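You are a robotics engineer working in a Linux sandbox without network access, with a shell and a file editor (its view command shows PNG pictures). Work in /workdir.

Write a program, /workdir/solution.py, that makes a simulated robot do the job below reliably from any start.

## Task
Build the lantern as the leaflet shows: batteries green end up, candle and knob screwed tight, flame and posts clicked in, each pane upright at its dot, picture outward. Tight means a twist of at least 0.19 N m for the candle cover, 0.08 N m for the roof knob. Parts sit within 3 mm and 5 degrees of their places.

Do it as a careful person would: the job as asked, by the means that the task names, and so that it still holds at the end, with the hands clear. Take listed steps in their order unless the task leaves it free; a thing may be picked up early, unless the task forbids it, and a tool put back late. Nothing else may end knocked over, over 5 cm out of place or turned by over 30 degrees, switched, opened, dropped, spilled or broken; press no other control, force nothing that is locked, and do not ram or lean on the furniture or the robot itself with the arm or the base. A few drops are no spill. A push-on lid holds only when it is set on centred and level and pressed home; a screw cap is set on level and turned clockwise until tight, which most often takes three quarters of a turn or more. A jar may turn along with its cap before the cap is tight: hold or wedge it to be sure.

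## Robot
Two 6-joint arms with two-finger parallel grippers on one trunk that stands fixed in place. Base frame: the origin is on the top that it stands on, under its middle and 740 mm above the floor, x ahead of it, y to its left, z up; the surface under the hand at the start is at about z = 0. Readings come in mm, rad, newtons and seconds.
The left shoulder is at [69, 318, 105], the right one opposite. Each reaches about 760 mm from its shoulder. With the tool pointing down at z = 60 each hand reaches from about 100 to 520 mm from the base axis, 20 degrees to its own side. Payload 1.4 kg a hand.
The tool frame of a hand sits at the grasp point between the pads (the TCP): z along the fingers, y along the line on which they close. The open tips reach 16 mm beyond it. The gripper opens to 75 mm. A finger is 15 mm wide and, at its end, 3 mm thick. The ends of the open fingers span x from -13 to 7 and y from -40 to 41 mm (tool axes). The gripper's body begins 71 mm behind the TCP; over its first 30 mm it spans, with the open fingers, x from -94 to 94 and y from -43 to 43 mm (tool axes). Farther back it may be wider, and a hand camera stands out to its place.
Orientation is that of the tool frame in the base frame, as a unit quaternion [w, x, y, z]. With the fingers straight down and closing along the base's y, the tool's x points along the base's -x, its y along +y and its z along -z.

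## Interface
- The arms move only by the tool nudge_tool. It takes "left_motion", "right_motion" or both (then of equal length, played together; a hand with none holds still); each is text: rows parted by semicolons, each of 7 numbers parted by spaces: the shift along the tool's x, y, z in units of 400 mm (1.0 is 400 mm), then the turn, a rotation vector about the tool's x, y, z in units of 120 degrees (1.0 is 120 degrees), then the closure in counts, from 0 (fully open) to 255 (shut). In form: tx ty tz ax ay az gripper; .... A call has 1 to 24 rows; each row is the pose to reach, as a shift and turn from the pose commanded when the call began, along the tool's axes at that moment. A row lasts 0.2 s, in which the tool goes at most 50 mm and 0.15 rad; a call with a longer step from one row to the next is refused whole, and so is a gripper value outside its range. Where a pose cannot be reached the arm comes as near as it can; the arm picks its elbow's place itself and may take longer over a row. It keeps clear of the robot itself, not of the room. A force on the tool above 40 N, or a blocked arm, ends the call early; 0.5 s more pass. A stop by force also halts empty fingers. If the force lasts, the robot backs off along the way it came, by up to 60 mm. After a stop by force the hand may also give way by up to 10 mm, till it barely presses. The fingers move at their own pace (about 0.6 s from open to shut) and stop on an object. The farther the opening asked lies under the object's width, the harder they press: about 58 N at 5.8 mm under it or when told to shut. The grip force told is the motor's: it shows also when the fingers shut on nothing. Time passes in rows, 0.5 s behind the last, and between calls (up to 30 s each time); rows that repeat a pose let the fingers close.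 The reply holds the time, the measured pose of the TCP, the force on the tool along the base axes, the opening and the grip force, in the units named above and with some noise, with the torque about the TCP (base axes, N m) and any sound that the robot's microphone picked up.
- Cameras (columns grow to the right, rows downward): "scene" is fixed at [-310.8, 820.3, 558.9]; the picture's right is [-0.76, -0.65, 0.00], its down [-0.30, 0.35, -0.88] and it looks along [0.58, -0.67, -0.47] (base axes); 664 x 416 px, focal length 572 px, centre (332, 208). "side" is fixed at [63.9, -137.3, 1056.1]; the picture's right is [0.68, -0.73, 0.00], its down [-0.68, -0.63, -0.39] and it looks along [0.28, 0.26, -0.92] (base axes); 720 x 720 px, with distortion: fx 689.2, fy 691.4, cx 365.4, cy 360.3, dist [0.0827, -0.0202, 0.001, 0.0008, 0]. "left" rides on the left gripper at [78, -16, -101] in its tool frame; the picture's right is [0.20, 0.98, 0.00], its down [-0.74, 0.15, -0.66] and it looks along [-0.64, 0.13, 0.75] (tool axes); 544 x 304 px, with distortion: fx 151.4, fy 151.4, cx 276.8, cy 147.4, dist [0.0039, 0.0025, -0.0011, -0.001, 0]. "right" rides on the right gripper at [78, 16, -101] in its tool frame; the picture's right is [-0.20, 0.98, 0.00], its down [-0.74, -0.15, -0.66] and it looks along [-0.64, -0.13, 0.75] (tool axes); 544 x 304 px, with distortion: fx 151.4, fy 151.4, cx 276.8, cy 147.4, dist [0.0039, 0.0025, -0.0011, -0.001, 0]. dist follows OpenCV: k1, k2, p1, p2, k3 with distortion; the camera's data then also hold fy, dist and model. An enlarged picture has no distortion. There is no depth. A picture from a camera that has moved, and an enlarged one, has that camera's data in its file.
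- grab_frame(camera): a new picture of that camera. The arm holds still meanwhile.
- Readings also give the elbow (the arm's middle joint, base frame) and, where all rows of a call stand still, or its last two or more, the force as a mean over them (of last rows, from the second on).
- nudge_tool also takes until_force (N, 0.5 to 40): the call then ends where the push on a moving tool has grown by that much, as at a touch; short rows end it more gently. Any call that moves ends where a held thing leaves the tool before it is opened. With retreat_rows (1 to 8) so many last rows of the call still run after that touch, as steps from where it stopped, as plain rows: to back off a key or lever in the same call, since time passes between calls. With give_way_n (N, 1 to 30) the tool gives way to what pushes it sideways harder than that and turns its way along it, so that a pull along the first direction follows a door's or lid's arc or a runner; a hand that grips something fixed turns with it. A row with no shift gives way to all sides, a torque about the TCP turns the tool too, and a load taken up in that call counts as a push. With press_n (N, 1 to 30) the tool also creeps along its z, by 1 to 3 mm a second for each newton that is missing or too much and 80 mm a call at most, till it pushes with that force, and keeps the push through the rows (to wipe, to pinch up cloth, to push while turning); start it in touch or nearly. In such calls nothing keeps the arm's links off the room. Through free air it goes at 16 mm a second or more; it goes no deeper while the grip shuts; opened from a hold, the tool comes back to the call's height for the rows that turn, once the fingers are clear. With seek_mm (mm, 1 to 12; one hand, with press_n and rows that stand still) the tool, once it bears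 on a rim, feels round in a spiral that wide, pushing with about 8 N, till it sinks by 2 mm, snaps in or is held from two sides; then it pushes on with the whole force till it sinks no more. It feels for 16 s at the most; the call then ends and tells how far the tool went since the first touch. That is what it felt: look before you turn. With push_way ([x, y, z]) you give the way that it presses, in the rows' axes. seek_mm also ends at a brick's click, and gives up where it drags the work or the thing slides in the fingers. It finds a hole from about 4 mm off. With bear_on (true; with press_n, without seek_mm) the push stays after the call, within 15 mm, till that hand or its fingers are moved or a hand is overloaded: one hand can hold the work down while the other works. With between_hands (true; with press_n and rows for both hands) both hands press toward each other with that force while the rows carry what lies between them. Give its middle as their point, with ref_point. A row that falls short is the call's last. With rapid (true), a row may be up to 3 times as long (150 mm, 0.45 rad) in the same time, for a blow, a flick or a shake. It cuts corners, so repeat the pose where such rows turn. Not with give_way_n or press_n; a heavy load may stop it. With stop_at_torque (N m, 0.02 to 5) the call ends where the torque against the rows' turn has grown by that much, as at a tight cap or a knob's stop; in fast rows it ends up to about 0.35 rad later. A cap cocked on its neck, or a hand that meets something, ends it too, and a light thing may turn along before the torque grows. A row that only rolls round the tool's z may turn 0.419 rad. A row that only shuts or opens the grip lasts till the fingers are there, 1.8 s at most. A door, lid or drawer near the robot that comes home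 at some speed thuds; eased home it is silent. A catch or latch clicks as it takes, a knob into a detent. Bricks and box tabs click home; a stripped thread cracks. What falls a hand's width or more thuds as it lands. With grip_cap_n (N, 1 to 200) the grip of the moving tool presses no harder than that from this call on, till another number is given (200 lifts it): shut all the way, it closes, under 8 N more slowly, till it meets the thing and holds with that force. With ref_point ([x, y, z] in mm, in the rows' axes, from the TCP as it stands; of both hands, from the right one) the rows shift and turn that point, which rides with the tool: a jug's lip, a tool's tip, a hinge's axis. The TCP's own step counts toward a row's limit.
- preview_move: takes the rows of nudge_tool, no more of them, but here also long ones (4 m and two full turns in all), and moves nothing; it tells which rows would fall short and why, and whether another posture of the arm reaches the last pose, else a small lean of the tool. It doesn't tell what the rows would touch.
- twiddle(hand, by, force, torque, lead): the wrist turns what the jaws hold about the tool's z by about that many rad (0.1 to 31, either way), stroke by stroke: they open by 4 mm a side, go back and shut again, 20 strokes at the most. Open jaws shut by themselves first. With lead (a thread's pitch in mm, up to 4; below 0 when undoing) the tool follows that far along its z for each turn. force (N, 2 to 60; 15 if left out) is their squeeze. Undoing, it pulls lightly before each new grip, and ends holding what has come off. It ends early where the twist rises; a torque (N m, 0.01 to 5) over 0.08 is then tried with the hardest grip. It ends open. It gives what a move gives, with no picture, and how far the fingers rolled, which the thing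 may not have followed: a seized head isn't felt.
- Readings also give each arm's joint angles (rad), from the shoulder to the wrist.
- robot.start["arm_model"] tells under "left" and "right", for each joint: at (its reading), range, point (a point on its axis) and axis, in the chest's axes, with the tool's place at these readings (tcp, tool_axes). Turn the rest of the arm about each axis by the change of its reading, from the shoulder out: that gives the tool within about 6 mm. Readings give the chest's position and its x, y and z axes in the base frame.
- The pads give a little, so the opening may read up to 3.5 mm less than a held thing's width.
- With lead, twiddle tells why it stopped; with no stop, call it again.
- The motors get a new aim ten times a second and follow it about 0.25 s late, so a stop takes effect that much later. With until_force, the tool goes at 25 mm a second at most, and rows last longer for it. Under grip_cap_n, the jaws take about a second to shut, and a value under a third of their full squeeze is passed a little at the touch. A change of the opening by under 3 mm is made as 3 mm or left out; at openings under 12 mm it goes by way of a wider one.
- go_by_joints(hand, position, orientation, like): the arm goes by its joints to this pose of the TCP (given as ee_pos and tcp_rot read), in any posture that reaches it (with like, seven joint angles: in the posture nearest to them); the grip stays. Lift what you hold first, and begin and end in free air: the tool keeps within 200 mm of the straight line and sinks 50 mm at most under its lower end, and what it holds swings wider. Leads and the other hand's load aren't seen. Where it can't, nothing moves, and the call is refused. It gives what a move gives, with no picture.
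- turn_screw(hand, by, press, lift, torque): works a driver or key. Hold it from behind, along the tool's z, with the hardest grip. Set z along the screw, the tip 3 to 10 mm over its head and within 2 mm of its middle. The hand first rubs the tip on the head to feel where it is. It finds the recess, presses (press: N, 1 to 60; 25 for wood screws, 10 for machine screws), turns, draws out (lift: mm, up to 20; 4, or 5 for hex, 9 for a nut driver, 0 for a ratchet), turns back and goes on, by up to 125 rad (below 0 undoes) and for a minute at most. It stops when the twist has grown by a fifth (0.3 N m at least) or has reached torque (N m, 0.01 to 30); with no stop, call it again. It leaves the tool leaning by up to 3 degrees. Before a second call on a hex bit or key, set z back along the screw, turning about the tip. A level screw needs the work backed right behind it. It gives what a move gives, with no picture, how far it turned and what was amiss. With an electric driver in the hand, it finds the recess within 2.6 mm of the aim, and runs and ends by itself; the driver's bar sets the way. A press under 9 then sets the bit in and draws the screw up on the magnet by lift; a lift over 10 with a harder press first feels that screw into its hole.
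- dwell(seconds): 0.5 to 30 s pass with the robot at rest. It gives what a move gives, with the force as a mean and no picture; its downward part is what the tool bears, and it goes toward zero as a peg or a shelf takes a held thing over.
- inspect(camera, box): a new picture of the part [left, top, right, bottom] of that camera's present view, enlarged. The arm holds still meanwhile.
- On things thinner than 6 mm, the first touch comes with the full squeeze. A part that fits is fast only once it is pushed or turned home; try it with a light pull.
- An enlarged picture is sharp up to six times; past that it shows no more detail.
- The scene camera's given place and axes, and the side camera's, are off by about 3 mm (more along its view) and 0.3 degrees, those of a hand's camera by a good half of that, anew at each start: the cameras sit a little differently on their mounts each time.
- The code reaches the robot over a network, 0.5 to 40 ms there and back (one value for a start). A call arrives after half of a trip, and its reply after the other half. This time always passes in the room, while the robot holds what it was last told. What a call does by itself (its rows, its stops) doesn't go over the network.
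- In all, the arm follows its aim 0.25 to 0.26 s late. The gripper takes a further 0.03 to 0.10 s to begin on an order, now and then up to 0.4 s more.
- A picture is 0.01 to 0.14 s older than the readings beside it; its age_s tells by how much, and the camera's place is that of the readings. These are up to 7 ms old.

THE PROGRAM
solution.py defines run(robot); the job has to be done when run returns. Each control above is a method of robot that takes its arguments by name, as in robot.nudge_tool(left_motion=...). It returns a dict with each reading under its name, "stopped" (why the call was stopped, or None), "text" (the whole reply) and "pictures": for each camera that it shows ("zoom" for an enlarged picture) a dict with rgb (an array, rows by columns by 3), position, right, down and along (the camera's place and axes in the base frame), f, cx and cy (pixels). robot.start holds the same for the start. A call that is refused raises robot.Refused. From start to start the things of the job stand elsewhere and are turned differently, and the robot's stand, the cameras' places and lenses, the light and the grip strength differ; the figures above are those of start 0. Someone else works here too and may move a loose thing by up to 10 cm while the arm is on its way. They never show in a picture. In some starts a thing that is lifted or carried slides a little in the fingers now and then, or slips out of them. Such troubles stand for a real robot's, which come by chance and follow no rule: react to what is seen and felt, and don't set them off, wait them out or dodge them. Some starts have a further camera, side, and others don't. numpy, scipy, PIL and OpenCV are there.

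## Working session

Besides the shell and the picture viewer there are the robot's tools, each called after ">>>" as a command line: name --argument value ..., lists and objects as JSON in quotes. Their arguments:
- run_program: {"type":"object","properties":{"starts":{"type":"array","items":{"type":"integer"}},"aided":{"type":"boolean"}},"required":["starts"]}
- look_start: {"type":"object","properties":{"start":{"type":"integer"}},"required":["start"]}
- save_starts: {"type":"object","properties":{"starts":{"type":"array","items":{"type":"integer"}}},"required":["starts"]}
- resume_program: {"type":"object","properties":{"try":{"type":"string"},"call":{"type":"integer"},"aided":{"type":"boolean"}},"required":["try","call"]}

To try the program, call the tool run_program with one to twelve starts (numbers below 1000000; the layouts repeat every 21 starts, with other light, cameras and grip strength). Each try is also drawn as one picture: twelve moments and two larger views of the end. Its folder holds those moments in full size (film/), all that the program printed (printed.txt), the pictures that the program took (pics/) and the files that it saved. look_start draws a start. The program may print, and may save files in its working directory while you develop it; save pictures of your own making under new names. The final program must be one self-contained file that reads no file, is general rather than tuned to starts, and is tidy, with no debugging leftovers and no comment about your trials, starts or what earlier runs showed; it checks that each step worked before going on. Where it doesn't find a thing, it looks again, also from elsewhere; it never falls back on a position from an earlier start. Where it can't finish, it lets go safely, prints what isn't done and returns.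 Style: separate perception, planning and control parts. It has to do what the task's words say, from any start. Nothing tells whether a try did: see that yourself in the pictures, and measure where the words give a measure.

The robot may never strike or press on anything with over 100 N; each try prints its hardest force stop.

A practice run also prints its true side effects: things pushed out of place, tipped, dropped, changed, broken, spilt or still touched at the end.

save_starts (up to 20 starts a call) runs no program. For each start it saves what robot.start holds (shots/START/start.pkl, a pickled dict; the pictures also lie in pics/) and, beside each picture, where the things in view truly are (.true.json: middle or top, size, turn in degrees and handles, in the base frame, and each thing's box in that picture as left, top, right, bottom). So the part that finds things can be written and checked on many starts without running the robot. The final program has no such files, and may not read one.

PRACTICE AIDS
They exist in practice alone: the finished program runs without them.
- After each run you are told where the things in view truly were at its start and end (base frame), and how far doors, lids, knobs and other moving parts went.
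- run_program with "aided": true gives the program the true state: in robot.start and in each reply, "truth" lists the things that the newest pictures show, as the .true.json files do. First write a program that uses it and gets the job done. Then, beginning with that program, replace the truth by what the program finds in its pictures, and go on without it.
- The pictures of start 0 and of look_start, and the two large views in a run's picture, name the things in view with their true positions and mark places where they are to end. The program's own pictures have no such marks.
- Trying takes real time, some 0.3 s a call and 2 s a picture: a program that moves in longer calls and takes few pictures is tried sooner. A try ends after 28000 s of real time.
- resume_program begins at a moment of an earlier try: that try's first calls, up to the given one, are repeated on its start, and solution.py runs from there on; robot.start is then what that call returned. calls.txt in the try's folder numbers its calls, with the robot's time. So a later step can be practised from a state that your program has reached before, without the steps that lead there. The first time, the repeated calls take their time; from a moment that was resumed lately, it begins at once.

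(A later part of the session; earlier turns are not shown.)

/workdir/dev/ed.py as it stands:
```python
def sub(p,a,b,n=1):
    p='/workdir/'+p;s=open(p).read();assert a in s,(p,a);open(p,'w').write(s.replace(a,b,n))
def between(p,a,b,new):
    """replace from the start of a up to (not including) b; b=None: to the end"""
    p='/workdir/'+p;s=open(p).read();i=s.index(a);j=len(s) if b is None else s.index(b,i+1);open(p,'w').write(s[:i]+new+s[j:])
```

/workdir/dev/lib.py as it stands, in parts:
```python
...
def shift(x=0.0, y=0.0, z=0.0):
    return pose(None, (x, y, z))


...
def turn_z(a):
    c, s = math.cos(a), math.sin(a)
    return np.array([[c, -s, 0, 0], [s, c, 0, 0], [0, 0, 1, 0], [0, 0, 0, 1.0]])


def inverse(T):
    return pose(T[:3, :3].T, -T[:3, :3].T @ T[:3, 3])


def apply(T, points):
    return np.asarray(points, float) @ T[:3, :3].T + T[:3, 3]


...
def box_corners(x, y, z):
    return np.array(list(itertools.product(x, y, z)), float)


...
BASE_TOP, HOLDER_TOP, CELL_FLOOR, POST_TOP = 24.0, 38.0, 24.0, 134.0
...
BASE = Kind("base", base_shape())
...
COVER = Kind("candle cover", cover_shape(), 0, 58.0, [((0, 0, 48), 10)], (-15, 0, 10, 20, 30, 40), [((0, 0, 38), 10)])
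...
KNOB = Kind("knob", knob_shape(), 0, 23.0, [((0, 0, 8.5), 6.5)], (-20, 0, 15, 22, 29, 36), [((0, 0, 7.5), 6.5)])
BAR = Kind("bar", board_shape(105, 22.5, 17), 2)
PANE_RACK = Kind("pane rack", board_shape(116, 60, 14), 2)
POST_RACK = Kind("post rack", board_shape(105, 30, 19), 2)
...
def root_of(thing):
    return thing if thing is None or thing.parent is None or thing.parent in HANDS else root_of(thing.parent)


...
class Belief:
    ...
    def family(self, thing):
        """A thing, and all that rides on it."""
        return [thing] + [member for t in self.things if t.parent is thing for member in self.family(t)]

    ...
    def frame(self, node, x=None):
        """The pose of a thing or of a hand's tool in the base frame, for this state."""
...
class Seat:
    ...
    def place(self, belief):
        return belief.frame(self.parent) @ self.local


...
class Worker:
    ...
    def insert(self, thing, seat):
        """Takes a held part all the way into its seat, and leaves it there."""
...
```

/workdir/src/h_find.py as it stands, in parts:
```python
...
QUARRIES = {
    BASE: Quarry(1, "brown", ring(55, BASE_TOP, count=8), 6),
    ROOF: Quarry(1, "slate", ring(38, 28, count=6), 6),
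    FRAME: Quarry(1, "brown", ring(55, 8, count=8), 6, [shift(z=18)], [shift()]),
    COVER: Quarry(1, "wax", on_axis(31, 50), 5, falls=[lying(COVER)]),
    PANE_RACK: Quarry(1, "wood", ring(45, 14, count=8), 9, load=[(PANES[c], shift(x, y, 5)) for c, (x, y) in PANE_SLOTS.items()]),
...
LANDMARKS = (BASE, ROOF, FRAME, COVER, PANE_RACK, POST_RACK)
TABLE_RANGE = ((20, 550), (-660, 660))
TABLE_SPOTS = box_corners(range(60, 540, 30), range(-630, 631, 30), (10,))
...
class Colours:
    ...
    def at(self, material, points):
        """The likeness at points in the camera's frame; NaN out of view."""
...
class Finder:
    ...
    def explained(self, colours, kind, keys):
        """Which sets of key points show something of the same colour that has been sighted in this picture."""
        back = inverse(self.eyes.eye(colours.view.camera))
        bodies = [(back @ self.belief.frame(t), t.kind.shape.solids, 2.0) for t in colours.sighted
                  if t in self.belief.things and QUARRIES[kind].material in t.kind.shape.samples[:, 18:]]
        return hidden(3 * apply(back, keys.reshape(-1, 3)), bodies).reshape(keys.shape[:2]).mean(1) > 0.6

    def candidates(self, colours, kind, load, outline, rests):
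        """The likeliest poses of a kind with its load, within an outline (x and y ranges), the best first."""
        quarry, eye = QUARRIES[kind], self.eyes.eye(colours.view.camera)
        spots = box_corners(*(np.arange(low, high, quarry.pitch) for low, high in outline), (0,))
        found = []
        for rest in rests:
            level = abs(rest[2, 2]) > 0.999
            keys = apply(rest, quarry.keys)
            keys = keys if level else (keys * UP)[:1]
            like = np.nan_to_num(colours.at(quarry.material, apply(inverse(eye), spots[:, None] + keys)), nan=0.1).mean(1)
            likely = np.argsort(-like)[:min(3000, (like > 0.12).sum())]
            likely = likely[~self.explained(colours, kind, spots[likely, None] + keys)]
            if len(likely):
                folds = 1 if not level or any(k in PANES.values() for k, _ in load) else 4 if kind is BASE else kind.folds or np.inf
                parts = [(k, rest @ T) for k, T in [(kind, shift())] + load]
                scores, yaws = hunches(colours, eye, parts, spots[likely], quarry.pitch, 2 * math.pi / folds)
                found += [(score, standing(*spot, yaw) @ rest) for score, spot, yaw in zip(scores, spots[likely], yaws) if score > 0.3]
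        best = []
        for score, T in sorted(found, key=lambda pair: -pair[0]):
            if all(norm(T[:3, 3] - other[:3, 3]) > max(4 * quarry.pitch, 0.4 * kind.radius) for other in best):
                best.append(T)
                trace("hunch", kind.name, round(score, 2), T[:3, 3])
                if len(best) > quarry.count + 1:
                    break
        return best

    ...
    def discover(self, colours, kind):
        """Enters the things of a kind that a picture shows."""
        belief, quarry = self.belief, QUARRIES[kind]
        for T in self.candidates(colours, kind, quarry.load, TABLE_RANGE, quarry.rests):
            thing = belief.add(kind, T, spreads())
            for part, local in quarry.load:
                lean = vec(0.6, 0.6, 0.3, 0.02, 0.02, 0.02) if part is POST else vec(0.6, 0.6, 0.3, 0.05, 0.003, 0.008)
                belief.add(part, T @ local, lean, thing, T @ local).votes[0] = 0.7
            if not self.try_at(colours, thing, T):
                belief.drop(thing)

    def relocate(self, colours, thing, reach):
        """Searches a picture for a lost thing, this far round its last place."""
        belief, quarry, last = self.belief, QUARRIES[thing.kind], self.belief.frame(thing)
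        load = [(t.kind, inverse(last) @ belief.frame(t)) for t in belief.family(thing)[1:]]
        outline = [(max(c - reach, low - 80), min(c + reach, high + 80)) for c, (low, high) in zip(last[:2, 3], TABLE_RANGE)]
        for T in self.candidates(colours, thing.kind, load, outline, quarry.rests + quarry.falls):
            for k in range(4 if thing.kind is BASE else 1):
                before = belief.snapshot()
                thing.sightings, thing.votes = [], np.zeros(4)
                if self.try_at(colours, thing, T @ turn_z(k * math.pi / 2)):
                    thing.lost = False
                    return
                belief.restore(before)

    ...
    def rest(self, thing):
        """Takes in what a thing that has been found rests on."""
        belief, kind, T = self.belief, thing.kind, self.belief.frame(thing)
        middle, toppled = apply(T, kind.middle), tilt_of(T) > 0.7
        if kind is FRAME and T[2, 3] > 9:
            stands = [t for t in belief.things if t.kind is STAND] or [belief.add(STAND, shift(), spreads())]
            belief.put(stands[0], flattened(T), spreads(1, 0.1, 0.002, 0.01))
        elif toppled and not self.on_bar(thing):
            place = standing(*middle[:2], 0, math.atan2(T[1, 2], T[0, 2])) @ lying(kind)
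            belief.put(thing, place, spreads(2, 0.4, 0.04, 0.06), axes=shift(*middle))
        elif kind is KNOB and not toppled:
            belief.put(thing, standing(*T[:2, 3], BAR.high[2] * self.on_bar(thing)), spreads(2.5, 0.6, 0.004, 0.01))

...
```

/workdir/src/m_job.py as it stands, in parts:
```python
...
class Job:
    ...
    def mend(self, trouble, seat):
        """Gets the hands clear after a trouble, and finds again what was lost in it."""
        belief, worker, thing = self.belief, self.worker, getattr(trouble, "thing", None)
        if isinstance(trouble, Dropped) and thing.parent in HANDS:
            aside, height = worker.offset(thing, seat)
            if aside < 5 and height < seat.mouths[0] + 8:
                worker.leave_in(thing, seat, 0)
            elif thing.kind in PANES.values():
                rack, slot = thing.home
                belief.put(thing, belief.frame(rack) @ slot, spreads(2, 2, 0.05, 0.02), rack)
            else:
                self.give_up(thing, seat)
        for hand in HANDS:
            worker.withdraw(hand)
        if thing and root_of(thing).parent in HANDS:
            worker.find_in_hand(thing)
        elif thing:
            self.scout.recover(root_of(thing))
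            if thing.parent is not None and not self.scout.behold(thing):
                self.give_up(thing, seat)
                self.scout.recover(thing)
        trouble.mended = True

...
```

View /workdir/runs/038_start190/film.png

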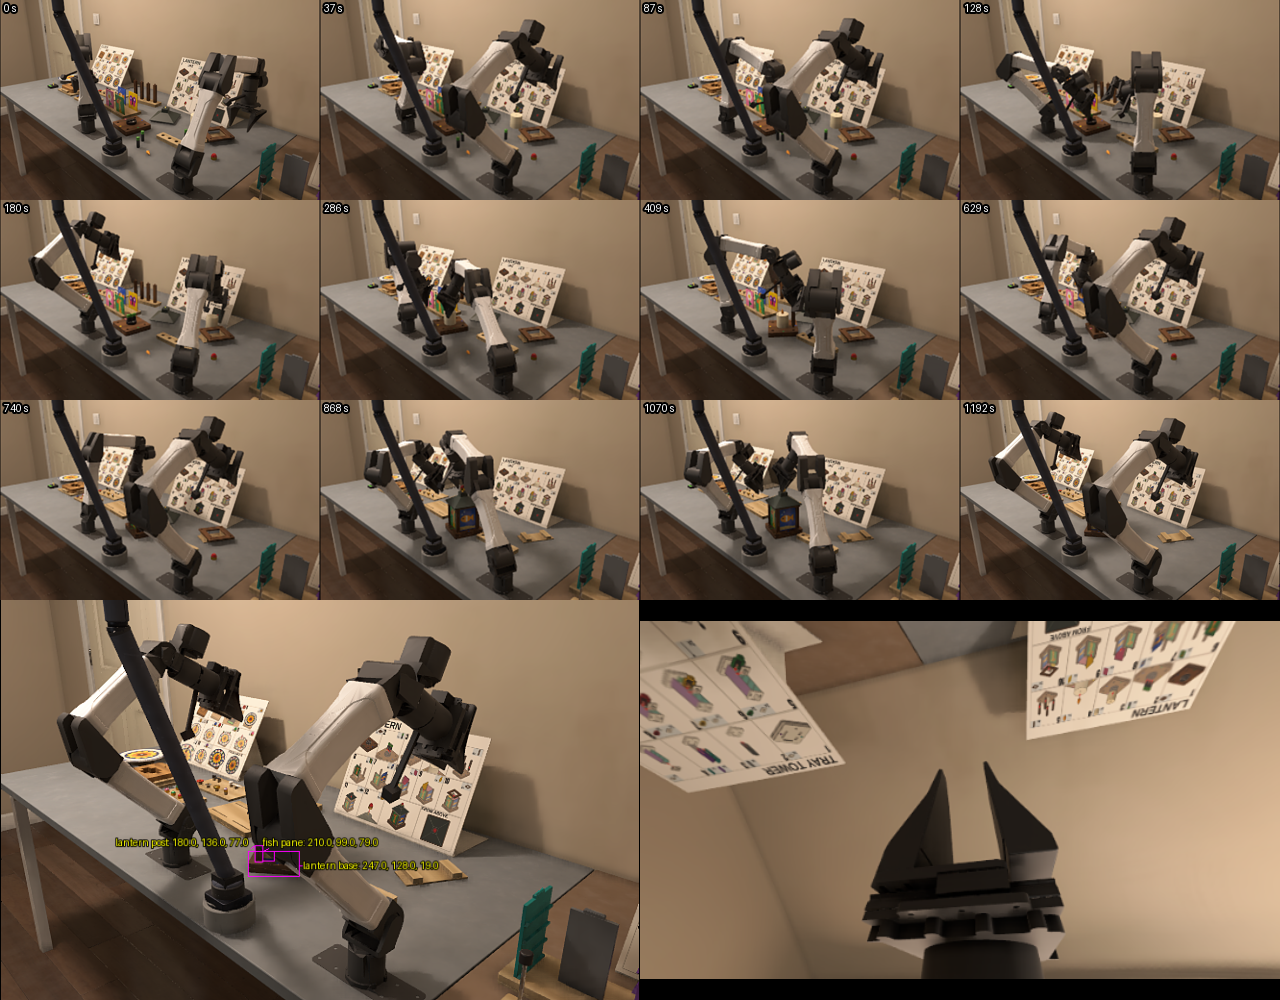

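```bash
cd /workdir && ls runs/038_start190 runs/038_start190/film; cat runs/038_start190/printed.txt | head; tail -5 runs/038_start190/calls.txt | cut -c1-200; df -h /workdir | tail -1; du -sh runs; cat dev/ls
```

```text
runs/038_start190:
calls.txt
film
film.png
pics
printed.txt
solution.py

runs/038_start190/film:
00_0s.png
01_37s.png
02_87s.png
03_128s.png
04_180s.png
05_286s.png
06_409s.png
07_629s.png
08_740s.png
09_868s.png
10_1070s.png
11_1192s.png
The lantern is built.
1270 1186.5 s nudge_tool
1271 1186.5 s inspect
1272 1186.5 s inspect
1273 1188.5 s nudge_tool
1274 1192.3 s nudge_tool
/dev/vda        252G   15G   67G  18% /
13G	runs
#!/bin/bash
# short traces of a run: ls run [width]
/workdir/dev/lt "$1" 4000 | grep -v '^ *\(sight\|hunch\|bearings\|face\|found\)' | sed 's/np.float64//g; s/\[ /[/g; s/ \]/]/g; s/\([0-9]\.[0-9][0-9]\)[0-9]*/\1/g; s/ real[0-9]* cpu[0-9]*//; s/ False//g' | awk '/^===/{print;next}{printf "%s",$0}END{print ""}' | cut -c1-${2:-600}
```

View /workdir/start0/pics/000_side.png

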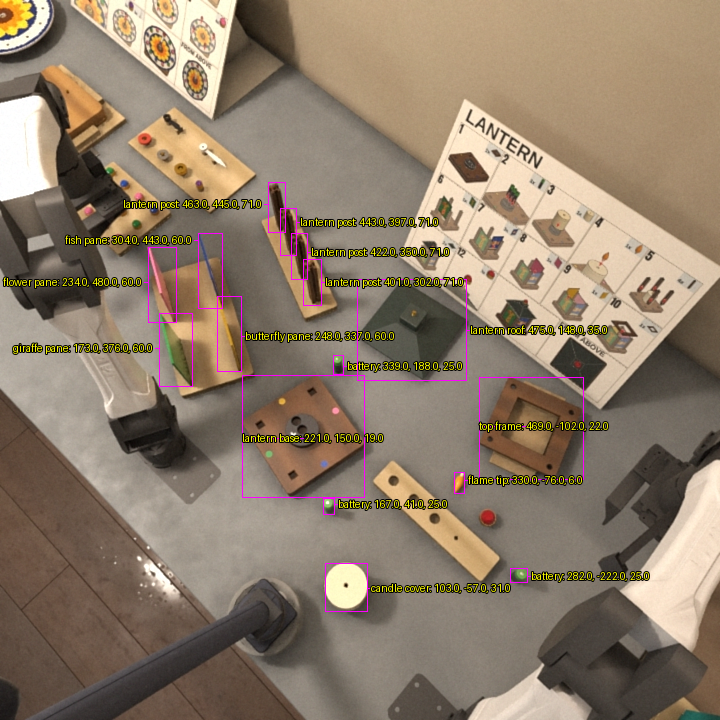

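```bash
cd /workdir; dev/ls 037_start160 2500 | cut -c1-2500 | tail -4
```

```text
 aim [2.41 5.49] aim [0.76 3.61] down 0 [1.09 -0.54] down 4 [1.17 -0.48] down 8 [1.29 -0.55] aim [1.4 4.08] aim [0.7 3.16] down 0 [2.44 -0.52] aim [1.43 4.14] aim [1.56 3.77] aim [0.19 3.5] down 0 [1.25 -0.55] down 4 [1.34 -0.62] down 8 [1.24 -0.65] aim [2.2 3.61] aim [0.29 3.93] down 0 [2.5 -0.34] aim [0.06 3.86] down 0 [0.88 -0.58] down 4 [0.84 -0.61] down 8 [0.95 -0.6] aim [1.09 2.25] aim [0.4 3.73] down 0 [0.83 -0.38] down 4 [1.39 -0.36] down 8 [1.15 -0.52] aim [0.16 3.45] down 0 [1.15 -0.62] down 4 [1.2 -0.64] down 8 [1.25 -0.6] aim [0.93 4.15] down 0 [0.6 -0.53] down 4 [0.41 -0.63] down 8 [0.41 -0.68] TROUBLE candle cover Trouble('the candle cover does not go in')enter:2556 < insert:2602 < advance:2985 < complete:2934=== CP 787 t470 trouble
 plan candle cover [('straighten', 0.0), ('set_down', 4.0), ('insert', 25.0)] aim [0.91 4.83] down 0 [1.32 -0.56] down 4 [1.3 -0.57] down 8 [1.27 -0.63] aim [2.37 0.17] aim [1.66 5.54] aim [0.79 4.09] down 0 [0.84 -0.5] down 4 [1.15 -0.49] down 8 [1.02 -0.59] aim [0.7 5.07] down 0 [1.8 -0.58] down 4 [1.73 -0.61] down 8 [1.74 -0.62] aim [1.21 4.65] aim [1.8 3.59] aim [1.04 3.3] down 0 [0.28 -0.54] down 4 [0.27 -0.66] down 8 [0.31 -0.64] aim [0.9 4.97] down 0 [1.31 -0.66] down 4 [1.29 -0.58] down 8 [1.19 -0.58] aim [0.73 3.66] down 0 [1.93 -0.41] aim [0.94 4.24] down 0 [1.25 -0.61] down 4 [1.31 -0.66] down 8 [1.4 -0.61] aim [0.81 2.] down 0 [0.84 -0.51] down 4 [0.75 -0.61] down 8 [0.82 -0.66] TROUBLE candle cover Trouble('the candle cover does not go in')enter:2556 < insert:2602 < advance:2985 < complete:2934=== CP 906 t535 trouble
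 aim [0.78 5.41] down 0 [0.56 -0.6] down 4 [0.45 -0.6] down 8 [0.48 -0.64] aim [0.84 3.03] down 0 [0.41 -0.56] down 4 [0.21 -0.55] down 8 [0.34 -0.65] aim [1.44 3.39] aim [0.5 4.14] down 0 [2.8 -0.38] aim [1.37 4.02] aim [1.79 3.99] aim [0.64 2.48] down 0 [0.92 -0.54] down 4 [0.84 -0.58] down 8 [0.91 -0.63] aim [1.4 2.02] aim [1.3 4.1] aim [0.76 4.91] down 0 [0.32 -0.64] down 4 [0.18 -0.63] down 8 [0.09 -0.59] aim [1.24 2.53] aim [1.26 4.55] aim [0.94 4.27] down 0 [1.4 -0.61] down 4 [1.59 -0.58] down 8 [1.41 -0.62] aim [1.11 3.57] aim [0.92 4.05] down 0 [0.24 -0.59] down 4 [0.68 -0.64] down 8 [0.49 -0.66] aim [1.22 5.83] aim [2.01 5.35] aim [0.64 0.5] down 0 [1.38 -0.61] down 4 [1.4 -0.62] down 8 [1.35 -0.65] TROUBLE candle cover Trouble('the candle cover does not go in')=== END t608 c1044
```

```bash
cd /workdir/runs && for d in 0[2-3]*_start*; do [ -f $d/log.txt ] || continue; n=$(grep -c "DONE" $d/log.txt); t=$(grep "TROUBLE" $d/log.txt | grep -v "FORCED" | sed 's/.*TROUBLE //' | cut -c1-70 | sort | uniq -c | tr -s ' ' | tr '\n' ';'); [ $n -gt 3 ] && [ -n "$t" ] && echo "$d done=$n $t"; done | cut -c1-260; grep -l "thud" 0*/log.txt | tr '\n' ' '; echo; grep -h "left the\|leaves\|slipp" 0*/log.txt | sed 's/.*STOP//' | cut -c1-160 | sort | uniq -c | sort -rn | head
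```

```text
029_start126 done=15  6 roof knob Trouble('the left hand was stopped: out of reach');
029_start127 done=15  1 roof knob Lost('lost sight of the knob');
029_start128 done=15  1 roof knob Lost('lost sight of the knob');
033_start134 done=4  8 flame Trouble('no way to bring the flame to its seat');
033_start135 done=16  1 post 1 Trouble("out of the left arm's reach");
033_start141 done=16  1 third battery Trouble('the right hand was stopped: out of reach');
034_start130 done=16  1 flower pane Lost('lost sight of the flower pane');
034_start131 done=15  8 knob Lost('lost sight of the knob');
034_start136 done=16  1 third battery Trouble('the left arm was stopped on its way: out of rea;
034_start137 done=16  1 candle cover Lost('lost sight of the candle cover');
034_start138 done=8  1 post 1 Lost('lost sight of the post'); 1 post 1 Trouble('the post is not to be found'); 1 post 3 Lost('lost sight of the post'); 8 post 4 Trouble('no way to bring the post 4 to its seat');
034_start139 done=16  1 flame Lost('lost sight of the flame');
034_start140 done=14  1 roof Trouble('the roof does not go in');
034_start155 done=10  8 fish pane Trouble('the fish pane cannot reach its seat in this grip'); 1 flame Lost('lost sight of the flame');
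035_start142 done=4  1 candle cover Lost('lost sight of the candle cover');
035_start144 done=4  4 flame Lost('lost sight of the base'); 4 flame Trouble('the base is not to be found');
035_start145 done=16  2 middle battery Trouble('the left arm was stopped on its way: out of re; 1 second battery Trouble('the left arm was stopped on its way: out of re; 1 third battery Trouble('the battery does not go in');
035_start159 done=16  1 roof Dropped('lost sight of the roof');
035_start161 done=10  8 fish pane Trouble('no way to bring the fish pane to its seat');
035_start176 done=4  2 flame Lost('lost sight of the flame'); 2 flame Trouble('the right arm was stopped on its way: out of reach'); 4 flame Trouble('the right hand was stopped: out of reach');
036_start163 done=16  1 candle cover Lost('lost sight of the candle cover');
036_start173 done=16  1 knob Dropped('lost sight of the knob');
036_start182 done=16  1 flame Trouble('the flame does not go in');
036_start197 done=16  1 flame Lost('lost sight of the flame'); 4 flame Trouble('the right hand was stopped: out of reach');
037_start151 done=16  1 flame Dropped('lost sight of the flame'); 1 flame Lost('lost sight of the flame'); 1 knob Dropped('lost sight of the knob'); 1 middle battery Dropped('lost sight of the battery');
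037_start164 done=4  1 flame Dropped('lost sight of the flame'); 2 flame Lost('lost sight of the flame'); 2 flame Trouble('no way to bring the flame to its seat'); 3 flame Trouble('the flame is not to be found');
037_start218 done=16  1 flame Lost('lost sight of the flame');
035_start144/log.txt 036_start173/log.txt 037_start151/log.txt 
      1  stopped in row 5 (left hand): the held thing left the tool; the commanded pose is now the measured one heard: thud | stopped in row 5 (left hand): the held thi
      1  stopped in row 4 (left hand): the held thing left the tool; the commanded pose is now the measured one stopped in row 4 (left hand): the held thing left the to
      1  stopped in row 1 (right hand): the held thing left the tool; the commanded pose is now the measured one stopped in row 1 (right hand): the held thing left the 
```

```bash
cd /workdir/runs && for f in $(grep -l "held thing left" 0*/log.txt); do echo "## $f"; grep -B7 -A3 "held thing left" $f | cut -c1-190; done; echo; echo "## 138"; grep -B8 -m1 "TROUBLE" 034_start138/log.txt | cut -c1-190;  echo "## 130"; grep -B8 -m1 "TROUBLE" 034_start130/log.txt | cut -c1-190
```

```text
## 029_start127/log.txt
  v1071_470 left f483 knob:0.86 roof:0.63 n [29, 27] chi 0.8
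  v1072_471 right f506 knob:0.93 roof:0.76 n [42, 37] chi 0.5
  c1073 t913.5 nudge_tool right rows1  pos [222.5, 172.9, 245.0] F [0.2, -0.3, -0.1] M [0.02, -0.01, 0.02] w 40.3 0.1  
  c1074 t916.1 nudge_tool right rows10  pos [226.5, 169.3, 247.7] F [-4.5, -7.7, -6.7] M [0.03, -0.03, -0.04] w 40.3 0.1  
  v1075_472 left f483 knob:0.93 roof:0.54 n [45, 26] chi 0.2
  v1076_473 right f516 knob:0.84 roof:0.67 n [45, 48] chi 1.0
  c1077 t917.0 nudge_tool right rows1  pos [227.9, 170.1, 245.6] F [-1.3, -2.7, -2.3] M [0.03, -0.01, -0.02] w 40.3 0.1  
  c1078 t918.0 nudge_tool right rows1  pos [227.9, 174.2, 250.4] F [0.6, 1.0, 1.6] M [0.08, 0.02, 0.05] w 0.0 40.6 STOP stopped in row 1 (right hand): the held thing left the tool; the comma
     TROUBLE roof knob Lost('lost sight of the knob')
shut:2247 < regrip:2476 < screw:2511 < fasten:2395 < insert:2409 < advance:2698 < complete:2686
=== CP 1078 t918 real1466 cpu55 trouble
## 035_start159/log.txt
  c828 t702.8 nudge_tool left rows2  pos [475.6, 53.7, 73.3] F [0.0, -0.6, 0.8] M [-0.01, 0.03, -0.01] w 50.9 0.1  
  v0829_352 left f220 roof:0.80 n [85] chi 1.1
  c830 t704.0 nudge_tool left rows3  pos [475.5, 52.8, 62.5] F [1.6, -0.9, 1.0] M [0.03, 0.05, -0.04] w 50.9 0.1  
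  v0831_353 left f222 roof:0.86 n [81] chi 0.6
  c832 t705.4 nudge_tool left rows1  pos [476.2, 52.7, 62.0] F [0.6, -1.1, 1.6] M [0.1, 0.12, 0.03] w 33.6 56.9  
  c833 t707.0 nudge_tool left rows5  pos [474.6, 56.0, 92.6] F [-1.1, 0.4, -3.3] M [0.02, -0.04, 0.03] w 33.6 57.4  
  v0834_354 left f221 roof:0.97 n [74] chi 1.8
  c835 t708.9 nudge_tool left rows18  pos [465.8, 62.3, 214.1] F [2.3, 0.2, 1.7] M [0.03, 0.03, 0.03] w 0.0 42.0 STOP stopped in row 4 (left hand): the held thing left the tool; the commande
     TROUBLE roof Dropped('lost sight of the roof')
feel_loads:2184 < play:2174 < play:69 < follow:2211 < go:2225 < reach:2386 < approach:2486 < insert:2565 < advance:2938 < complete:2889
=== CP 835 t709 real1244 cpu59 trouble
## 036_start173/log.txt
  v0889_383 left f458 knob:0.91 roof:0.89 n [43, 45] chi 0.5
  v0890_384 right f655 knob:0.95 roof:0.92 n [22, 50] chi 1.0
     aim [1.4  4.75]
  c891 t805.5 nudge_tool left rows2  pos [289.7, 200.2, 233.8] F [-1.2, -0.1, 0.4] M [0.03, 0.01, -0.01] w 21.2 53.0  
  v0892_385 left f453 knob:0.88 roof:0.93 n [43, 45] chi 0.5
  v0893_386 right f655 knob:0.95 roof:0.96 n [22, 48] chi 0.6
     aim [0.25 4.41]
  c894 t807.5 nudge_tool left rows7  pos [291.9, 199.1, 227.6] F [0.1, 0.4, -0.8] M [-0.01, 0.01, -0.03] w 0.0 40.9 STOP stopped in row 5 (left hand): the held thing left the tool; the comma
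     TROUBLE knob Dropped('lost sight of the knob')
feel_loads:2199 < play:2189 < play:69 < line:2262 < creep:2266 < enter:2532 < insert:2590 < advance:2972 < complete:2922
=== CP 894 t808 real1293 cpu59 trouble

## 138
  v0400_147 right f510 flame:1.00 candle cover:1.00 n [21, 25, 0] chi 1.6
  v0401_148 left f765 flame:0.83 candle cover:0.93 base:1.00 n [35, 70, 40] chi 1.3
     DONE flame [0.21 0.59]
=== t311 c401 real520 cpu40 flame
     plan post 1 [('pick', 0.1)] ['left' '12']
  c402 t314.8 nudge_tool right rows15  pos [249.5, -300.2, 317.1] F [-0.3, 1.4, -1.2] M [-0.02, -0.04, -0.06] w 21.3 0.0  
  c403 t316.9 nudge_tool left rows8  pos [406.7, 349.4, 163.0] F [-5.6, -0.8, -4.2] M [0.01, 0.01, -0.06] w 34.2 0.1  
  v0404_149 left f444 post:0.23 n [61] chi 3.5
     TROUBLE post 1 Lost('lost sight of the post')
## 130
     slid [1.21 0.01]
     plan flower pane [('pick', 0.2)] ['left' '28']
  c763 t597.0 nudge_tool left rows14  pos [259.8, 194.2, 150.4] F [1.2, -0.1, 0.3] M [-0.07, 0.02, -0.01] w 21.2 0.1  
  v0764_332 left f411 flower pane:0.57 n [44] chi 1.0
  c765 t597.7 nudge_tool left rows1  pos [260.1, 196.2, 142.5] F [0.8, -0.8, 0.8] M [0.03, 0.05, 0.02] w 21.2 0.0  
  v0766_333 left f403 flower pane:0.58 n [45] chi 0.4
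  c767 t598.9 nudge_tool left rows3  pos [259.5, 195.8, 110.7] F [1.6, -0.8, 1.4] M [0.04, 0.03, -0.05] w 21.2 0.1  
  v0768_334 left f225 flower pane:0.37 n [57] chi 0.6
     TROUBLE flower pane Lost('lost sight of the flower pane')
```

```bash
cd /workdir/runs && grep -n "TROUBLE\|=== CP\|hunch battery\|sight battery" 037_start162/log.txt | sed -n '1,200p' | awk -F: '$1>150' | cut -c1-150 | head -70; ls 037_start162/cp 037_start162/pics | head -20; ls 037_start162/pics | wc -l
```

```text
157:     sight battery 0.84 60 [ 127.64 -324.7    -0.05]
158:     sight battery 0.53 54 [ 405.62 -246.53   -0.01]
174:     sight battery 0.06 53 [ 128.09 -325.6    -0.05]
176:     sight battery 0.98 29 [186.   -49.13   0.03]
177:     sight battery 0.87 59 [ 406.38 -247.91   -0.04]
199:     sight battery 0.84 60 [ 129.61 -325.21   -0.08]
200:     sight battery 0.79 46 [187.23 -48.84  -0.06]
201:     sight battery 0.68 46 [ 407.9  -247.11   -0.1 ]
218:     sight battery 0.44 54 [188.34 -45.6   -0.06]
219:     sight battery 0.69 59 [ 408.84 -243.92   -0.1 ]
236:     sight battery 0.86 60 [188.51 -45.8   -0.06]
255:     TROUBLE FORCED DROP ('battery', 'carry')
259:     TROUBLE middle battery Dropped('lost sight of the battery')
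261:=== CP 145 t80 real119 cpu23 trouble
275:     sight battery 0.88 60 [ 408.71 -244.54   -0.11]
278:     hunch battery 0.32 [126.91 -54.84   0.  ]
287:     hunch battery 0.39 [159.24 -51.66   6.7 ]
303:     sight battery 0.68 46 [ 408.81 -244.85   -0.16]
304:     sight battery 0.82 60 [ 130.26 -322.95   -0.08]
316:     sight battery 0.7 59 [ 408.87 -244.62   -0.16]
319:     hunch battery 0.37 [126.91 -49.84   5.  ]
333:     sight battery 0.93 60 [ 408.91 -244.81   -0.16]
335:     sight battery 0.91 27 [ 130.18 -323.31   -0.12]
351:     sight battery 0.93 61 [ 409.02 -244.86   -0.17]
379:     sight battery 0.66 46 [ 409.14 -244.89   -0.2 ]
381:     sight battery 0.83 60 [ 130.34 -323.41   -0.13]
392:     sight battery 0.69 58 [ 409.15 -244.71   -0.2 ]
395:     hunch battery 0.43 [ 130. -320.    5.]
396:     hunch battery 0.36 [130. -50.   0.]
397:     hunch battery 0.31 [595.76 578.9    6.7 ]
404:     sight battery 0.81 59 [ 130.36 -323.29   -0.13]
405:     hunch battery 0.34 [154.83 -54.32   6.7 ]
411:     sight battery 0.83 59 [ 130.41 -323.12   -0.12]
427:     sight battery 0.93 61 [ 409.36 -244.63   -0.19]
429:     hunch battery 0.31 [120.  -22.5   0. ]
444:     sight battery 0.93 61 [ 409.39 -244.64   -0.19]
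446:     hunch battery 0.32 [120.  -22.5   0. ]
461:     sight battery 0.93 61 [ 409.41 -244.66   -0.19]
463:     hunch battery 0.31 [120.  -22.5   0. ]
476:     hunch battery 0.55 [ 130. -320.    5.]
484:     sight battery 0.91 61 [ 409.43 -244.63   -0.2 ]
485:     sight battery 0.76 59 [ 130.47 -323.19   -0.12]
493:     sight battery 0.92 61 [ 409.42 -244.68   -0.21]
494:     sight battery 0.72 59 [ 130.46 -323.23   -0.13]
503:     hunch battery 0.45 [616.71 607.19   6.7 ]
504:     hunch battery 0.44 [567.76 597.08   6.7 ]
505:     TROUBLE middle battery Trouble('the battery is not to be found')
507:=== CP 316 t149 real211 cpu39 trouble
635:     TROUBLE third battery Lost('lost sight of the battery')
637:=== CP 420 t231 real299 cpu45 trouble
645:     hunch battery 0.42 [159.24 -51.66   6.7 ]
652:     hunch battery 0.31 [149.41 -32.34   5.  ]
681:     hunch battery 0.39 [129.41 -49.84   5.  ]
695:     hunch battery 0.52 [121.91 -49.84   5.  ]
730:     hunch battery 0.37 [130. -50.   0.]
736:     hunch battery 0.58 [305.  -32.5   5. ]
737:     hunch battery 0.52 [310. -20.   0.]
738:     hunch battery 0.45 [310.   5.   0.]
739:     hunch battery 0.42 [297.87  56.37   6.7 ]
740:     hunch battery 0.41 [302.5 -12.5   5. ]
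745:     hunch battery 0.58 [305.  -32.5   5. ]
746:     hunch battery 0.53 [307.5 -22.5   0. ]
747:     hunch battery 0.44 [310.   5.   0.]
748:     hunch battery 0.42 [297.87  56.37   6.7 ]
749:     hunch battery 0.39 [305.   -7.5   5. ]
765:     hunch battery 0.33 [120.  -22.5   0. ]
780:     hunch battery 0.34 [120.  -22.5   0. ]
795:     hunch battery 0.33 [120.  -22.5   0. ]
834:     hunch battery 0.47 [588.89 642.14   6.7 ]
835:     hunch battery 0.46 [567.76 599.58   6.7 ]
037_start162/cp:
145.pkl
316.pkl
420.pkl
590.pkl
762.pkl
933.pkl

037_start162/pics:
000_left.json
000_left.png
000_right.json
000_right.png
000_scene.json
000_scene.png
000_side.json
000_side.png
007_zoom.json
007_zoom.png
008_zoom.json
1766
```

```bash
cd /workdir/runs && grep -B6 -A4 "thud" 035_start144/log.txt | cut -c1-220 | head -30; echo ----; grep -n -A28 "FORCED DROP ('battery', 'seat')" 037_start166/log.txt | cut -c1-170; echo ----;  grep -n -A24 "FORCED DROP ('flame', 'seat')" 037_start164/log.txt | cut -c1-170
```

```text
  c544 t389.1 nudge_tool right rows10  pos [374.5, 204.4, 199.2] F [-2.6, -1.8, 0.6] M [-0.05, -0.02, -0.1] w 22.9 0.1  
     bearings  ['post rack', 'pane rack'] [94.59 87.18] [118 269] 3.0
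     sight post rack 0.95 118 [504.19 378.6   -0.31]
     sight pane rack 0.87 269 [312.01 396.36   0.25]
     face fish pane -0.36 0.61
     face butterfly pane -0.47 0.86
  c554 t390.8 nudge_tool left rows1  pos [247.5, 300.3, 310.7] F [0.0, 0.8, -3.9] M [0.04, 0.11, 0.02] w 11.3 55.0  heard: thud
  c555 t392.2 nudge_tool right rows4  pos [426.2, 189.4, 164.0] F [4.7, 4.6, 0.8] M [-0.03, 0.05, -0.06] w 22.9 0.1  
     bearings  ['post rack', 'pane rack', 'roof'] [87.39 32.45 59.17] [274  83  43] 1.6
     bearings  ['post rack', 'roof'] [87.   59.16] [274  43] 1.4
     sight post rack 0.87 274 [504.2  378.59  -0.32]
----
228:     TROUBLE FORCED DROP ('battery', 'seat')
229-  c136 t83.7 nudge_tool right rows1  pos [197.2, 34.6, 105.9] F [-1.1, -1.7, -0.2] M [0.02, 0.03, 0.05] w 21.1 0.1  
230-  c137 t84.7 nudge_tool right rows1  pos [197.3, 34.5, 105.9] F [1.5, -0.3, -0.2] M [-0.02, 0.02, 0.03] w 0.0 40.8  
231-     TROUBLE middle battery Dropped('lost sight of the battery')
232-feel_loads:2201 < play:2191 < play:69 < set_opening:2303 < drop:11 < aim:27 < enter:2543 < insert:2602 < advance:2985 < complete:2934
233-=== CP 137 t85 real126 cpu22 trouble
234-  c138 t85.6 nudge_tool right rows1  pos [197.2, 34.6, 105.9] F [0.4, -0.4, -0.3] M [0.02, 0.0, -0.04] w 14.1 0.0  
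235-  c139 t88.9 nudge_tool right rows13  pos [263.1, -304.3, 328.6] F [-0.5, -1.4, -2.4] M [-0.01, -0.03, 0.04] w 14.1 0.1  
236-  c140 t93.5 nudge_tool left rows20  pos [172.1, 82.9, 137.4] F [-0.5, 0.0, 0.4] M [0.04, -0.01, 0.01] w 75.1 0.0  
237-     bearings  ['top frame', 'base', 'candle cover', 'roof'] [92.44 90.35 94.   76.3 ] [115 230  98  78] 4.5
238-     sight top frame 0.92 115 [ 451.55 -239.62   17.93]
239-     sight base 0.9 230 [198.58  26.23  -0.08]
240-     sight candle cover 0.94 98 [ 349.86 -118.61    0.03]
241-     sight roof 0.76 78 [468.29 -61.8    0.15]
242-     sight battery 0.84 47 [ 522.44 -336.79   -0.03]
243-     hunch battery 0.37 [199.68   6.31   5.  ]
244-     hunch battery 0.37 [223.57   3.46   6.7 ]
245-     hunch battery 0.35 [184.21   0.07   6.7 ]
246-  c150 t98.5 nudge_tool left rows19  pos [261.6, 299.5, 332.9] F [0.3, -1.0, -1.0] M [0.01, -0.02, -0.01] w 75.1 0.0  
247-  c151 t102.0 nudge_tool right rows15  pos [124.0, -100.5, 136.9] F [-2.3, 1.1, -2.0] M [-0.1, -0.07, -0.03] w 14.1 0.2  
248-     bearings  ['base', 'post rack', 'pane rack'] [84.01 85.6  93.53] [124 236 263] 4.4
249-     sight base 0.84 124 [198.28  26.2   -0.09]
250-     sight post rack 0.86 236 [465.64 293.99  -0.23]
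251-     sight pane rack 0.94 263 [277.64 286.07   0.19]
252-     face giraffe pane -0.33 0.62
253-     face fish pane -0.42 0.65
254-     face flower pane -0.3 0.32
255-     face butterfly pane -0.5 0.91
256-     sight battery 0.89 60 [182.52 169.7   -0.16]
----
529:     TROUBLE FORCED DROP ('flame', 'seat')
530-  c346 t298.9 nudge_tool right rows1  pos [308.4, -170.4, 114.4] F [0.1, -0.2, 0.0] M [0.02, 0.04, 0.0] w 19.8 0.0  
531-  c347 t299.8 nudge_tool right rows1  pos [308.5, -170.5, 114.4] F [0.5, -0.4, -1.1] M [-0.01, 0.02, 0.02] w 0.0 39.2  
532-     TROUBLE flame Dropped('lost sight of the flame')
533-feel_loads:2201 < play:2191 < play:69 < set_opening:2303 < drop:11 < aim:27 < enter:2543 < insert:2602 < advance:2985 < complete:2934
534-=== CP 347 t300 real384 cpu48 trouble
535-  c348 t300.8 nudge_tool right rows1  pos [308.0, -170.6, 114.0] F [-0.6, 0.0, -0.2] M [0.01, 0.0, -0.06] w 14.1 0.1  
536-  c349 t301.8 nudge_tool right rows2  pos [308.1, -171.4, 123.1] F [0.0, 0.1, -0.9] M [0.09, -0.03, 0.01] w 14.1 0.0  
537-  c350 t305.4 nudge_tool left rows15  pos [260.2, 297.3, 325.4] F [-0.5, 1.9, 4.5] M [-0.05, 0.06, -0.05] w 75.0 0.0  
538-  c351 t309.6 nudge_tool right rows18  pos [258.2, -188.1, 187.2] F [1.7, -0.9, 1.7] M [0.05, 0.08, 0.07] w 14.1 0.0  
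539-     bearings  ['base', 'roof'] [91.97 92.18] [226  38] 6.4
540-     sight base 0.92 226 [ 312.29 -171.12    0.13]
541-     sight roof 0.92 38 [ 475.03 -272.72    0.16]
542-     hunch flame 0.56 [392.47 -86.     6.1 ]
543-     hunch flame 0.55 [ 424.91 -115.93    6.1 ]
544-     hunch flame 0.53 [378.67 -92.51   6.1 ]
545-  c361 t311.2 nudge_tool left rows1  pos [259.9, 296.4, 324.3] F [-1.0, 1.1, 0.9] M [0.05, 0.01, -0.03] w 75.0 0.0  
546-  c362 t316.6 nudge_tool right rows24  pos [212.9, -105.0, 141.9] F [0.1, 1.6, 0.7] M [-0.01, -0.06, -0.01] w 14.1 0.2  
547-     bearings  ['base'] [99.5] [156] 1.3
548-     sight base 1.0 156 [ 312.39 -171.14    0.13]
549-     sight bar 0.8 34 [ 287.78 -408.89    0.16]
550-     sight knob 0.89 39 [ 284.78 -422.64   17.11]
551-  c372 t318.1 nudge_tool left rows1  pos [259.9, 296.4, 324.3] F [0.2, 1.0, 0.5] M [0.0, -0.04, -0.03] w 75.0 0.0  
552-  c373 t321.0 nudge_tool right rows12  pos [250.6, -301.7, 315.6] F [1.0, 1.5, -2.9] M [0.02, -0.04, -0.04] w 14.1 0.0  
553-     bearings  ['base', 'pane rack', 'top frame', 'roof', 'post rack'] [80.65 93.47 96.59 84.96 75.52] [234 245 135  78 248] 7.0
```

```bash
cd /workdir && python - <<'EOF'
import sys;sys.path.insert(0,'dev')
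from ed import sub,between
between('src/h_find.py','    def candidates(','                folds = 1 if not level','''    def candidates(self, colours, kind, load, grounds):
        """The likeliest poses of a kind with its load, the best first. A ground is an outline (x and y ranges) and a way to rest there."""
        quarry, eye = QUARRIES[kind], self.eyes.eye(colours.view.camera)
        found = []
        for outline, rest in grounds:
            spots = box_corners(*(np.arange(low, high, quarry.pitch) for low, high in outline), (0,)).reshape(-1, 3)
            level, keys = abs(rest[2, 2]) > 0.999, apply(rest, quarry.keys)
            count = 1 if level else int(2 * np.abs(keys[:, 0]).max() / quarry.pitch) + 1
            ways = np.array([apply(turn_z(k * 2 * math.pi / count), keys) for k in range(count)])
            like = np.array([colours.at(quarry.material, apply(inverse(eye), spots[:, None] + way)) for way in ways])
            like = np.nan_to_num(like, nan=0.1).mean(2)
            likely = np.argsort(-like.max(0))[:min(3000, (like.max(0) > 0.12).sum())]
            likely = likely[~self.explained(colours, kind, spots[likely, None] + ways[like.argmax(0)[likely]])]
            if len(likely):
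''')
sub('src/h_find.py',"self.candidates(colours, kind, quarry.load, TABLE_RANGE, quarry.rests)","self.candidates(colours, kind, quarry.load, [(TABLE_RANGE, rest) for rest in quarry.rests])")
between('src/h_find.py','    def relocate(','            for k in range(4 if thing.kind is BASE else 1):','''    def tops(self, thing):
        """Where a lost thing may rest: the table and, for a slim thing, the tops of flat ones. Gives heights and outlines."""
        yield 0.0, [(low - 80, high + 80) for low, high in TABLE_RANGE]
        for other in self.belief.things:
            if thing.kind.radius < 15 and other.kind in LEDGES and root_of(other).parent is None and not root_of(other).lost:
                corners = apply(self.belief.frame(other), other.kind.shape.solids[0].corners)
                yield corners[:, 2].max() + 1, list(zip(corners.min(0), corners.max(0)))[:2]

    def relocate(self, colours, thing, reach):
        """Searches a picture for a lost thing, this far round its last place."""
        belief, quarry, last = self.belief, QUARRIES[thing.kind], self.belief.frame(thing)
        load, grounds = [(t.kind, inverse(last) @ belief.frame(t)) for t in belief.family(thing)[1:]], []
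        for height, extent in self.tops(thing):
            outline = [(max(c - reach, low), min(c + reach, high)) for c, (low, high) in zip(last[:2, 3], extent)]
            if all(low < high for low, high in outline):
                grounds += [(outline, shift(z=height) @ rest) for rest in (quarry.falls or quarry.rests if height else quarry.rests + quarry.falls)]
        for T in self.candidates(colours, thing.kind, load, grounds):
''')
sub('src/h_find.py',"TABLE_RANGE = ","LEDGES = (BASE, COVER, BAR, PANE_RACK, POST_RACK)\nTABLE_RANGE = ")
sub('src/h_find.py',"        elif kind is KNOB and not toppled:","        elif kind is KNOB and not toppled and T[2, 3] < BASE_TOP - 2:")
sub('src/m_job.py',"height < seat.mouths[0] + 8:","height < seat.mouths[0] + 22:")
EOF
sed -n '/def candidates/,/return best/p' src/h_find.py; cat dev/tf.py | head -50
```

```text
    def candidates(self, colours, kind, load, grounds):
        """The likeliest poses of a kind with its load, the best first. A ground is an outline (x and y ranges) and a way to rest there."""
        quarry, eye = QUARRIES[kind], self.eyes.eye(colours.view.camera)
        found = []
        for outline, rest in grounds:
            spots = box_corners(*(np.arange(low, high, quarry.pitch) for low, high in outline), (0,)).reshape(-1, 3)
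            level, keys = abs(rest[2, 2]) > 0.999, apply(rest, quarry.keys)
            count = 1 if level else int(2 * np.abs(keys[:, 0]).max() / quarry.pitch) + 1
            ways = np.array([apply(turn_z(k * 2 * math.pi / count), keys) for k in range(count)])
            like = np.array([colours.at(quarry.material, apply(inverse(eye), spots[:, None] + way)) for way in ways])
            like = np.nan_to_num(like, nan=0.1).mean(2)
            likely = np.argsort(-like.max(0))[:min(3000, (like.max(0) > 0.12).sum())]
            likely = likely[~self.explained(colours, kind, spots[likely, None] + ways[like.argmax(0)[likely]])]
            if len(likely):
                folds = 1 if not level or any(k in PANES.values() for k, _ in load) else 4 if kind is BASE else kind.folds or np.inf
                parts = [(k, rest @ T) for k, T in [(kind, shift())] + load]
                scores, yaws = hunches(colours, eye, parts, spots[likely], quarry.pitch, 2 * math.pi / folds)
                found += [(score, standing(*spot, yaw) @ rest) for score, spot, yaw in zip(scores, spots[likely], yaws) if score > 0.3]
        best = []
        for score, T in sorted(found, key=lambda pair: -pair[0]):
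            if all(norm(T[:3, 3] - other[:3, 3]) > max(4 * quarry.pitch, 0.4 * kind.radius) for other in best):
                best.append(T)
                trace("hunch", kind.name, round(score, 2), T[:3, 3])
                if len(best) > quarry.count + 1:
                    break
        return best
"""offline survey test: tf.py [-v] [-n (no side)] starts..."""
import sys,pickle,glob,time
sys.path.insert(0,'/workdir/dev')
from lib import *
import lib,scene
from draw import draw
np.set_printoptions(precision=0,suppress=True,linewidth=200)
V='-v' in sys.argv;NS='-n' in sys.argv;kinds=[a[1:] for a in sys.argv if a[0]=='+']
lib.trace=(lambda *a:print('   ',*a) if not kinds or any(k in a[1] for k in kinds) else 0) if V else (lambda *a:0)
def one(s):
    st,D,T=pickle.load(open(sorted(glob.glob(f'/workdir/runs/*_start{s}/survey.pkl'))[-1],'rb'))
    b=Belief(st);eyes=Eyes(scene.Fake(st),b);f=Finder(b,eyes);t0=time.process_time();done=None
    D=sorted(enumerate(D),key=lambda d:d[1][0] not in HANDS)
    for k,(c,r,v) in D:
        if c=='side' and NS: continue
        v.rgb=cv2.imdecode(v.rgb,1).astype(np.float32);v.trimmed(.022);b.read(r)
        if V: print('view',k,c)
        f.scan(v)
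        if done is None and not f.missing(): done=k
        if V:
            im=v.rgb[:,:,::-1].astype(np.uint8).copy()
            for t in b.things:
                tr=Trace(v,t.kind.shape,inverse(eyes.eye(c))@b.frame(t),[],(np.zeros((0,3)),np.zeros(0)))
                for p in tr.pixels: cv2.circle(im,tuple(p.round().astype(int)),2,(0,255,0) if f.sure(root_of(t)) else (0,0,255),-1)
            for p in v.project(apply(inverse(eyes.eye(c))@shift(*LEAFLET_SPOTS[f.paper.argmax()])@LEAFLET_REST,LEAFLET.shape.samples[:,:3])): cv2.circle(im,tuple(p.round().astype(int)),4,(255,0,0),-1)
            cv2.imwrite(f'/workdir/view/f{k}.jpg',im)
    msg=[];worst=0
    pairs=[(b.frame(f.loose(k)[0])[:2,3],scene.truth_pose(t)[1][:2,3]) for t in T for k in(BASE,ROOF,FRAME,COVER) if scene.KINDS.get(t['name']) is k and f.loose(k)]
    A,B=np.array(pairs).transpose(1,0,2);a_,b_=A-A.mean(0),B-B.mean(0);ang=math.atan2((a_[:,0]*b_[:,1]-a_[:,1]*b_[:,0]).sum(),(a_*b_).sum())
    AL=shift(*B.mean(0))@turn_z(ang)@shift(*-A.mean(0));msg.append(f'off{norm(A.mean(0)-B.mean(0)):.0f}')
    for kind,q in list(QUARRIES.items())+[(k,None) for k in PANES.values()]:
        if q is None or kind is POST:
            q=Quarry(4 if kind is POST else 1,'any',0,0);L=[t for r in f.loose() for t in b.family(r) if t.kind is kind][:q.count]
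        else: L=f.loose(kind)
        tr=[scene.truth_pose(t)[1] for t in T if scene.KINDS.get(t['name']) is kind]
        best=L[:q.count]
        if kind in f.missing(): msg.append(f'UNSURE {kind.name} {[round(float(f.merit(t)),2) for t in L]}')
        for t in L[q.count:]:
            if f.merit(t)>.3 and kind is not BAR: msg.append(f'extra {kind.name} {f.merit(t):.2f}/{f.merit(best[-1]):.2f} {b.frame(t)[:3,3]}')
        for t in best:
            F=AL@b.frame(t)
            if not tr:
                if kind in(KNOB,BAR): msg.append(f'{kind.name} {F[:3,3]}')
                if V: msg.append(f'{kind.name} {F[:3,3]} {f.merit(t):.1f}')
                continue
            d,R=min(((norm(apply(F,kind.middle)-apply(R,kind.middle)),R) for R in tr),key=lambda p:p[0])
            a=abs(wrap(yaw_of(F)-yaw_of(R),2*math.pi/kind.folds)) if kind.folds else math.acos(np.clip(F[:3,2]@R[:3,2],-1,1))
            worst=max(worst,d)
            if d>8 or a>.2: msg.append(f'WRONG {kind.name} d{d:.0f} a{a:.2f} m{f.merit(t):.2f} {F[:3,3]}')
    msg.append(f'leaflet {LEAFLET_SPOTS[f.paper.argmax()]} {f.paper.max():.2f} vs {f.paper[np.linalg.norm(LEAFLET_SPOTS-LEAFLET_SPOTS[f.paper.argmax()],axis=1)>40].max():.2f}')
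```

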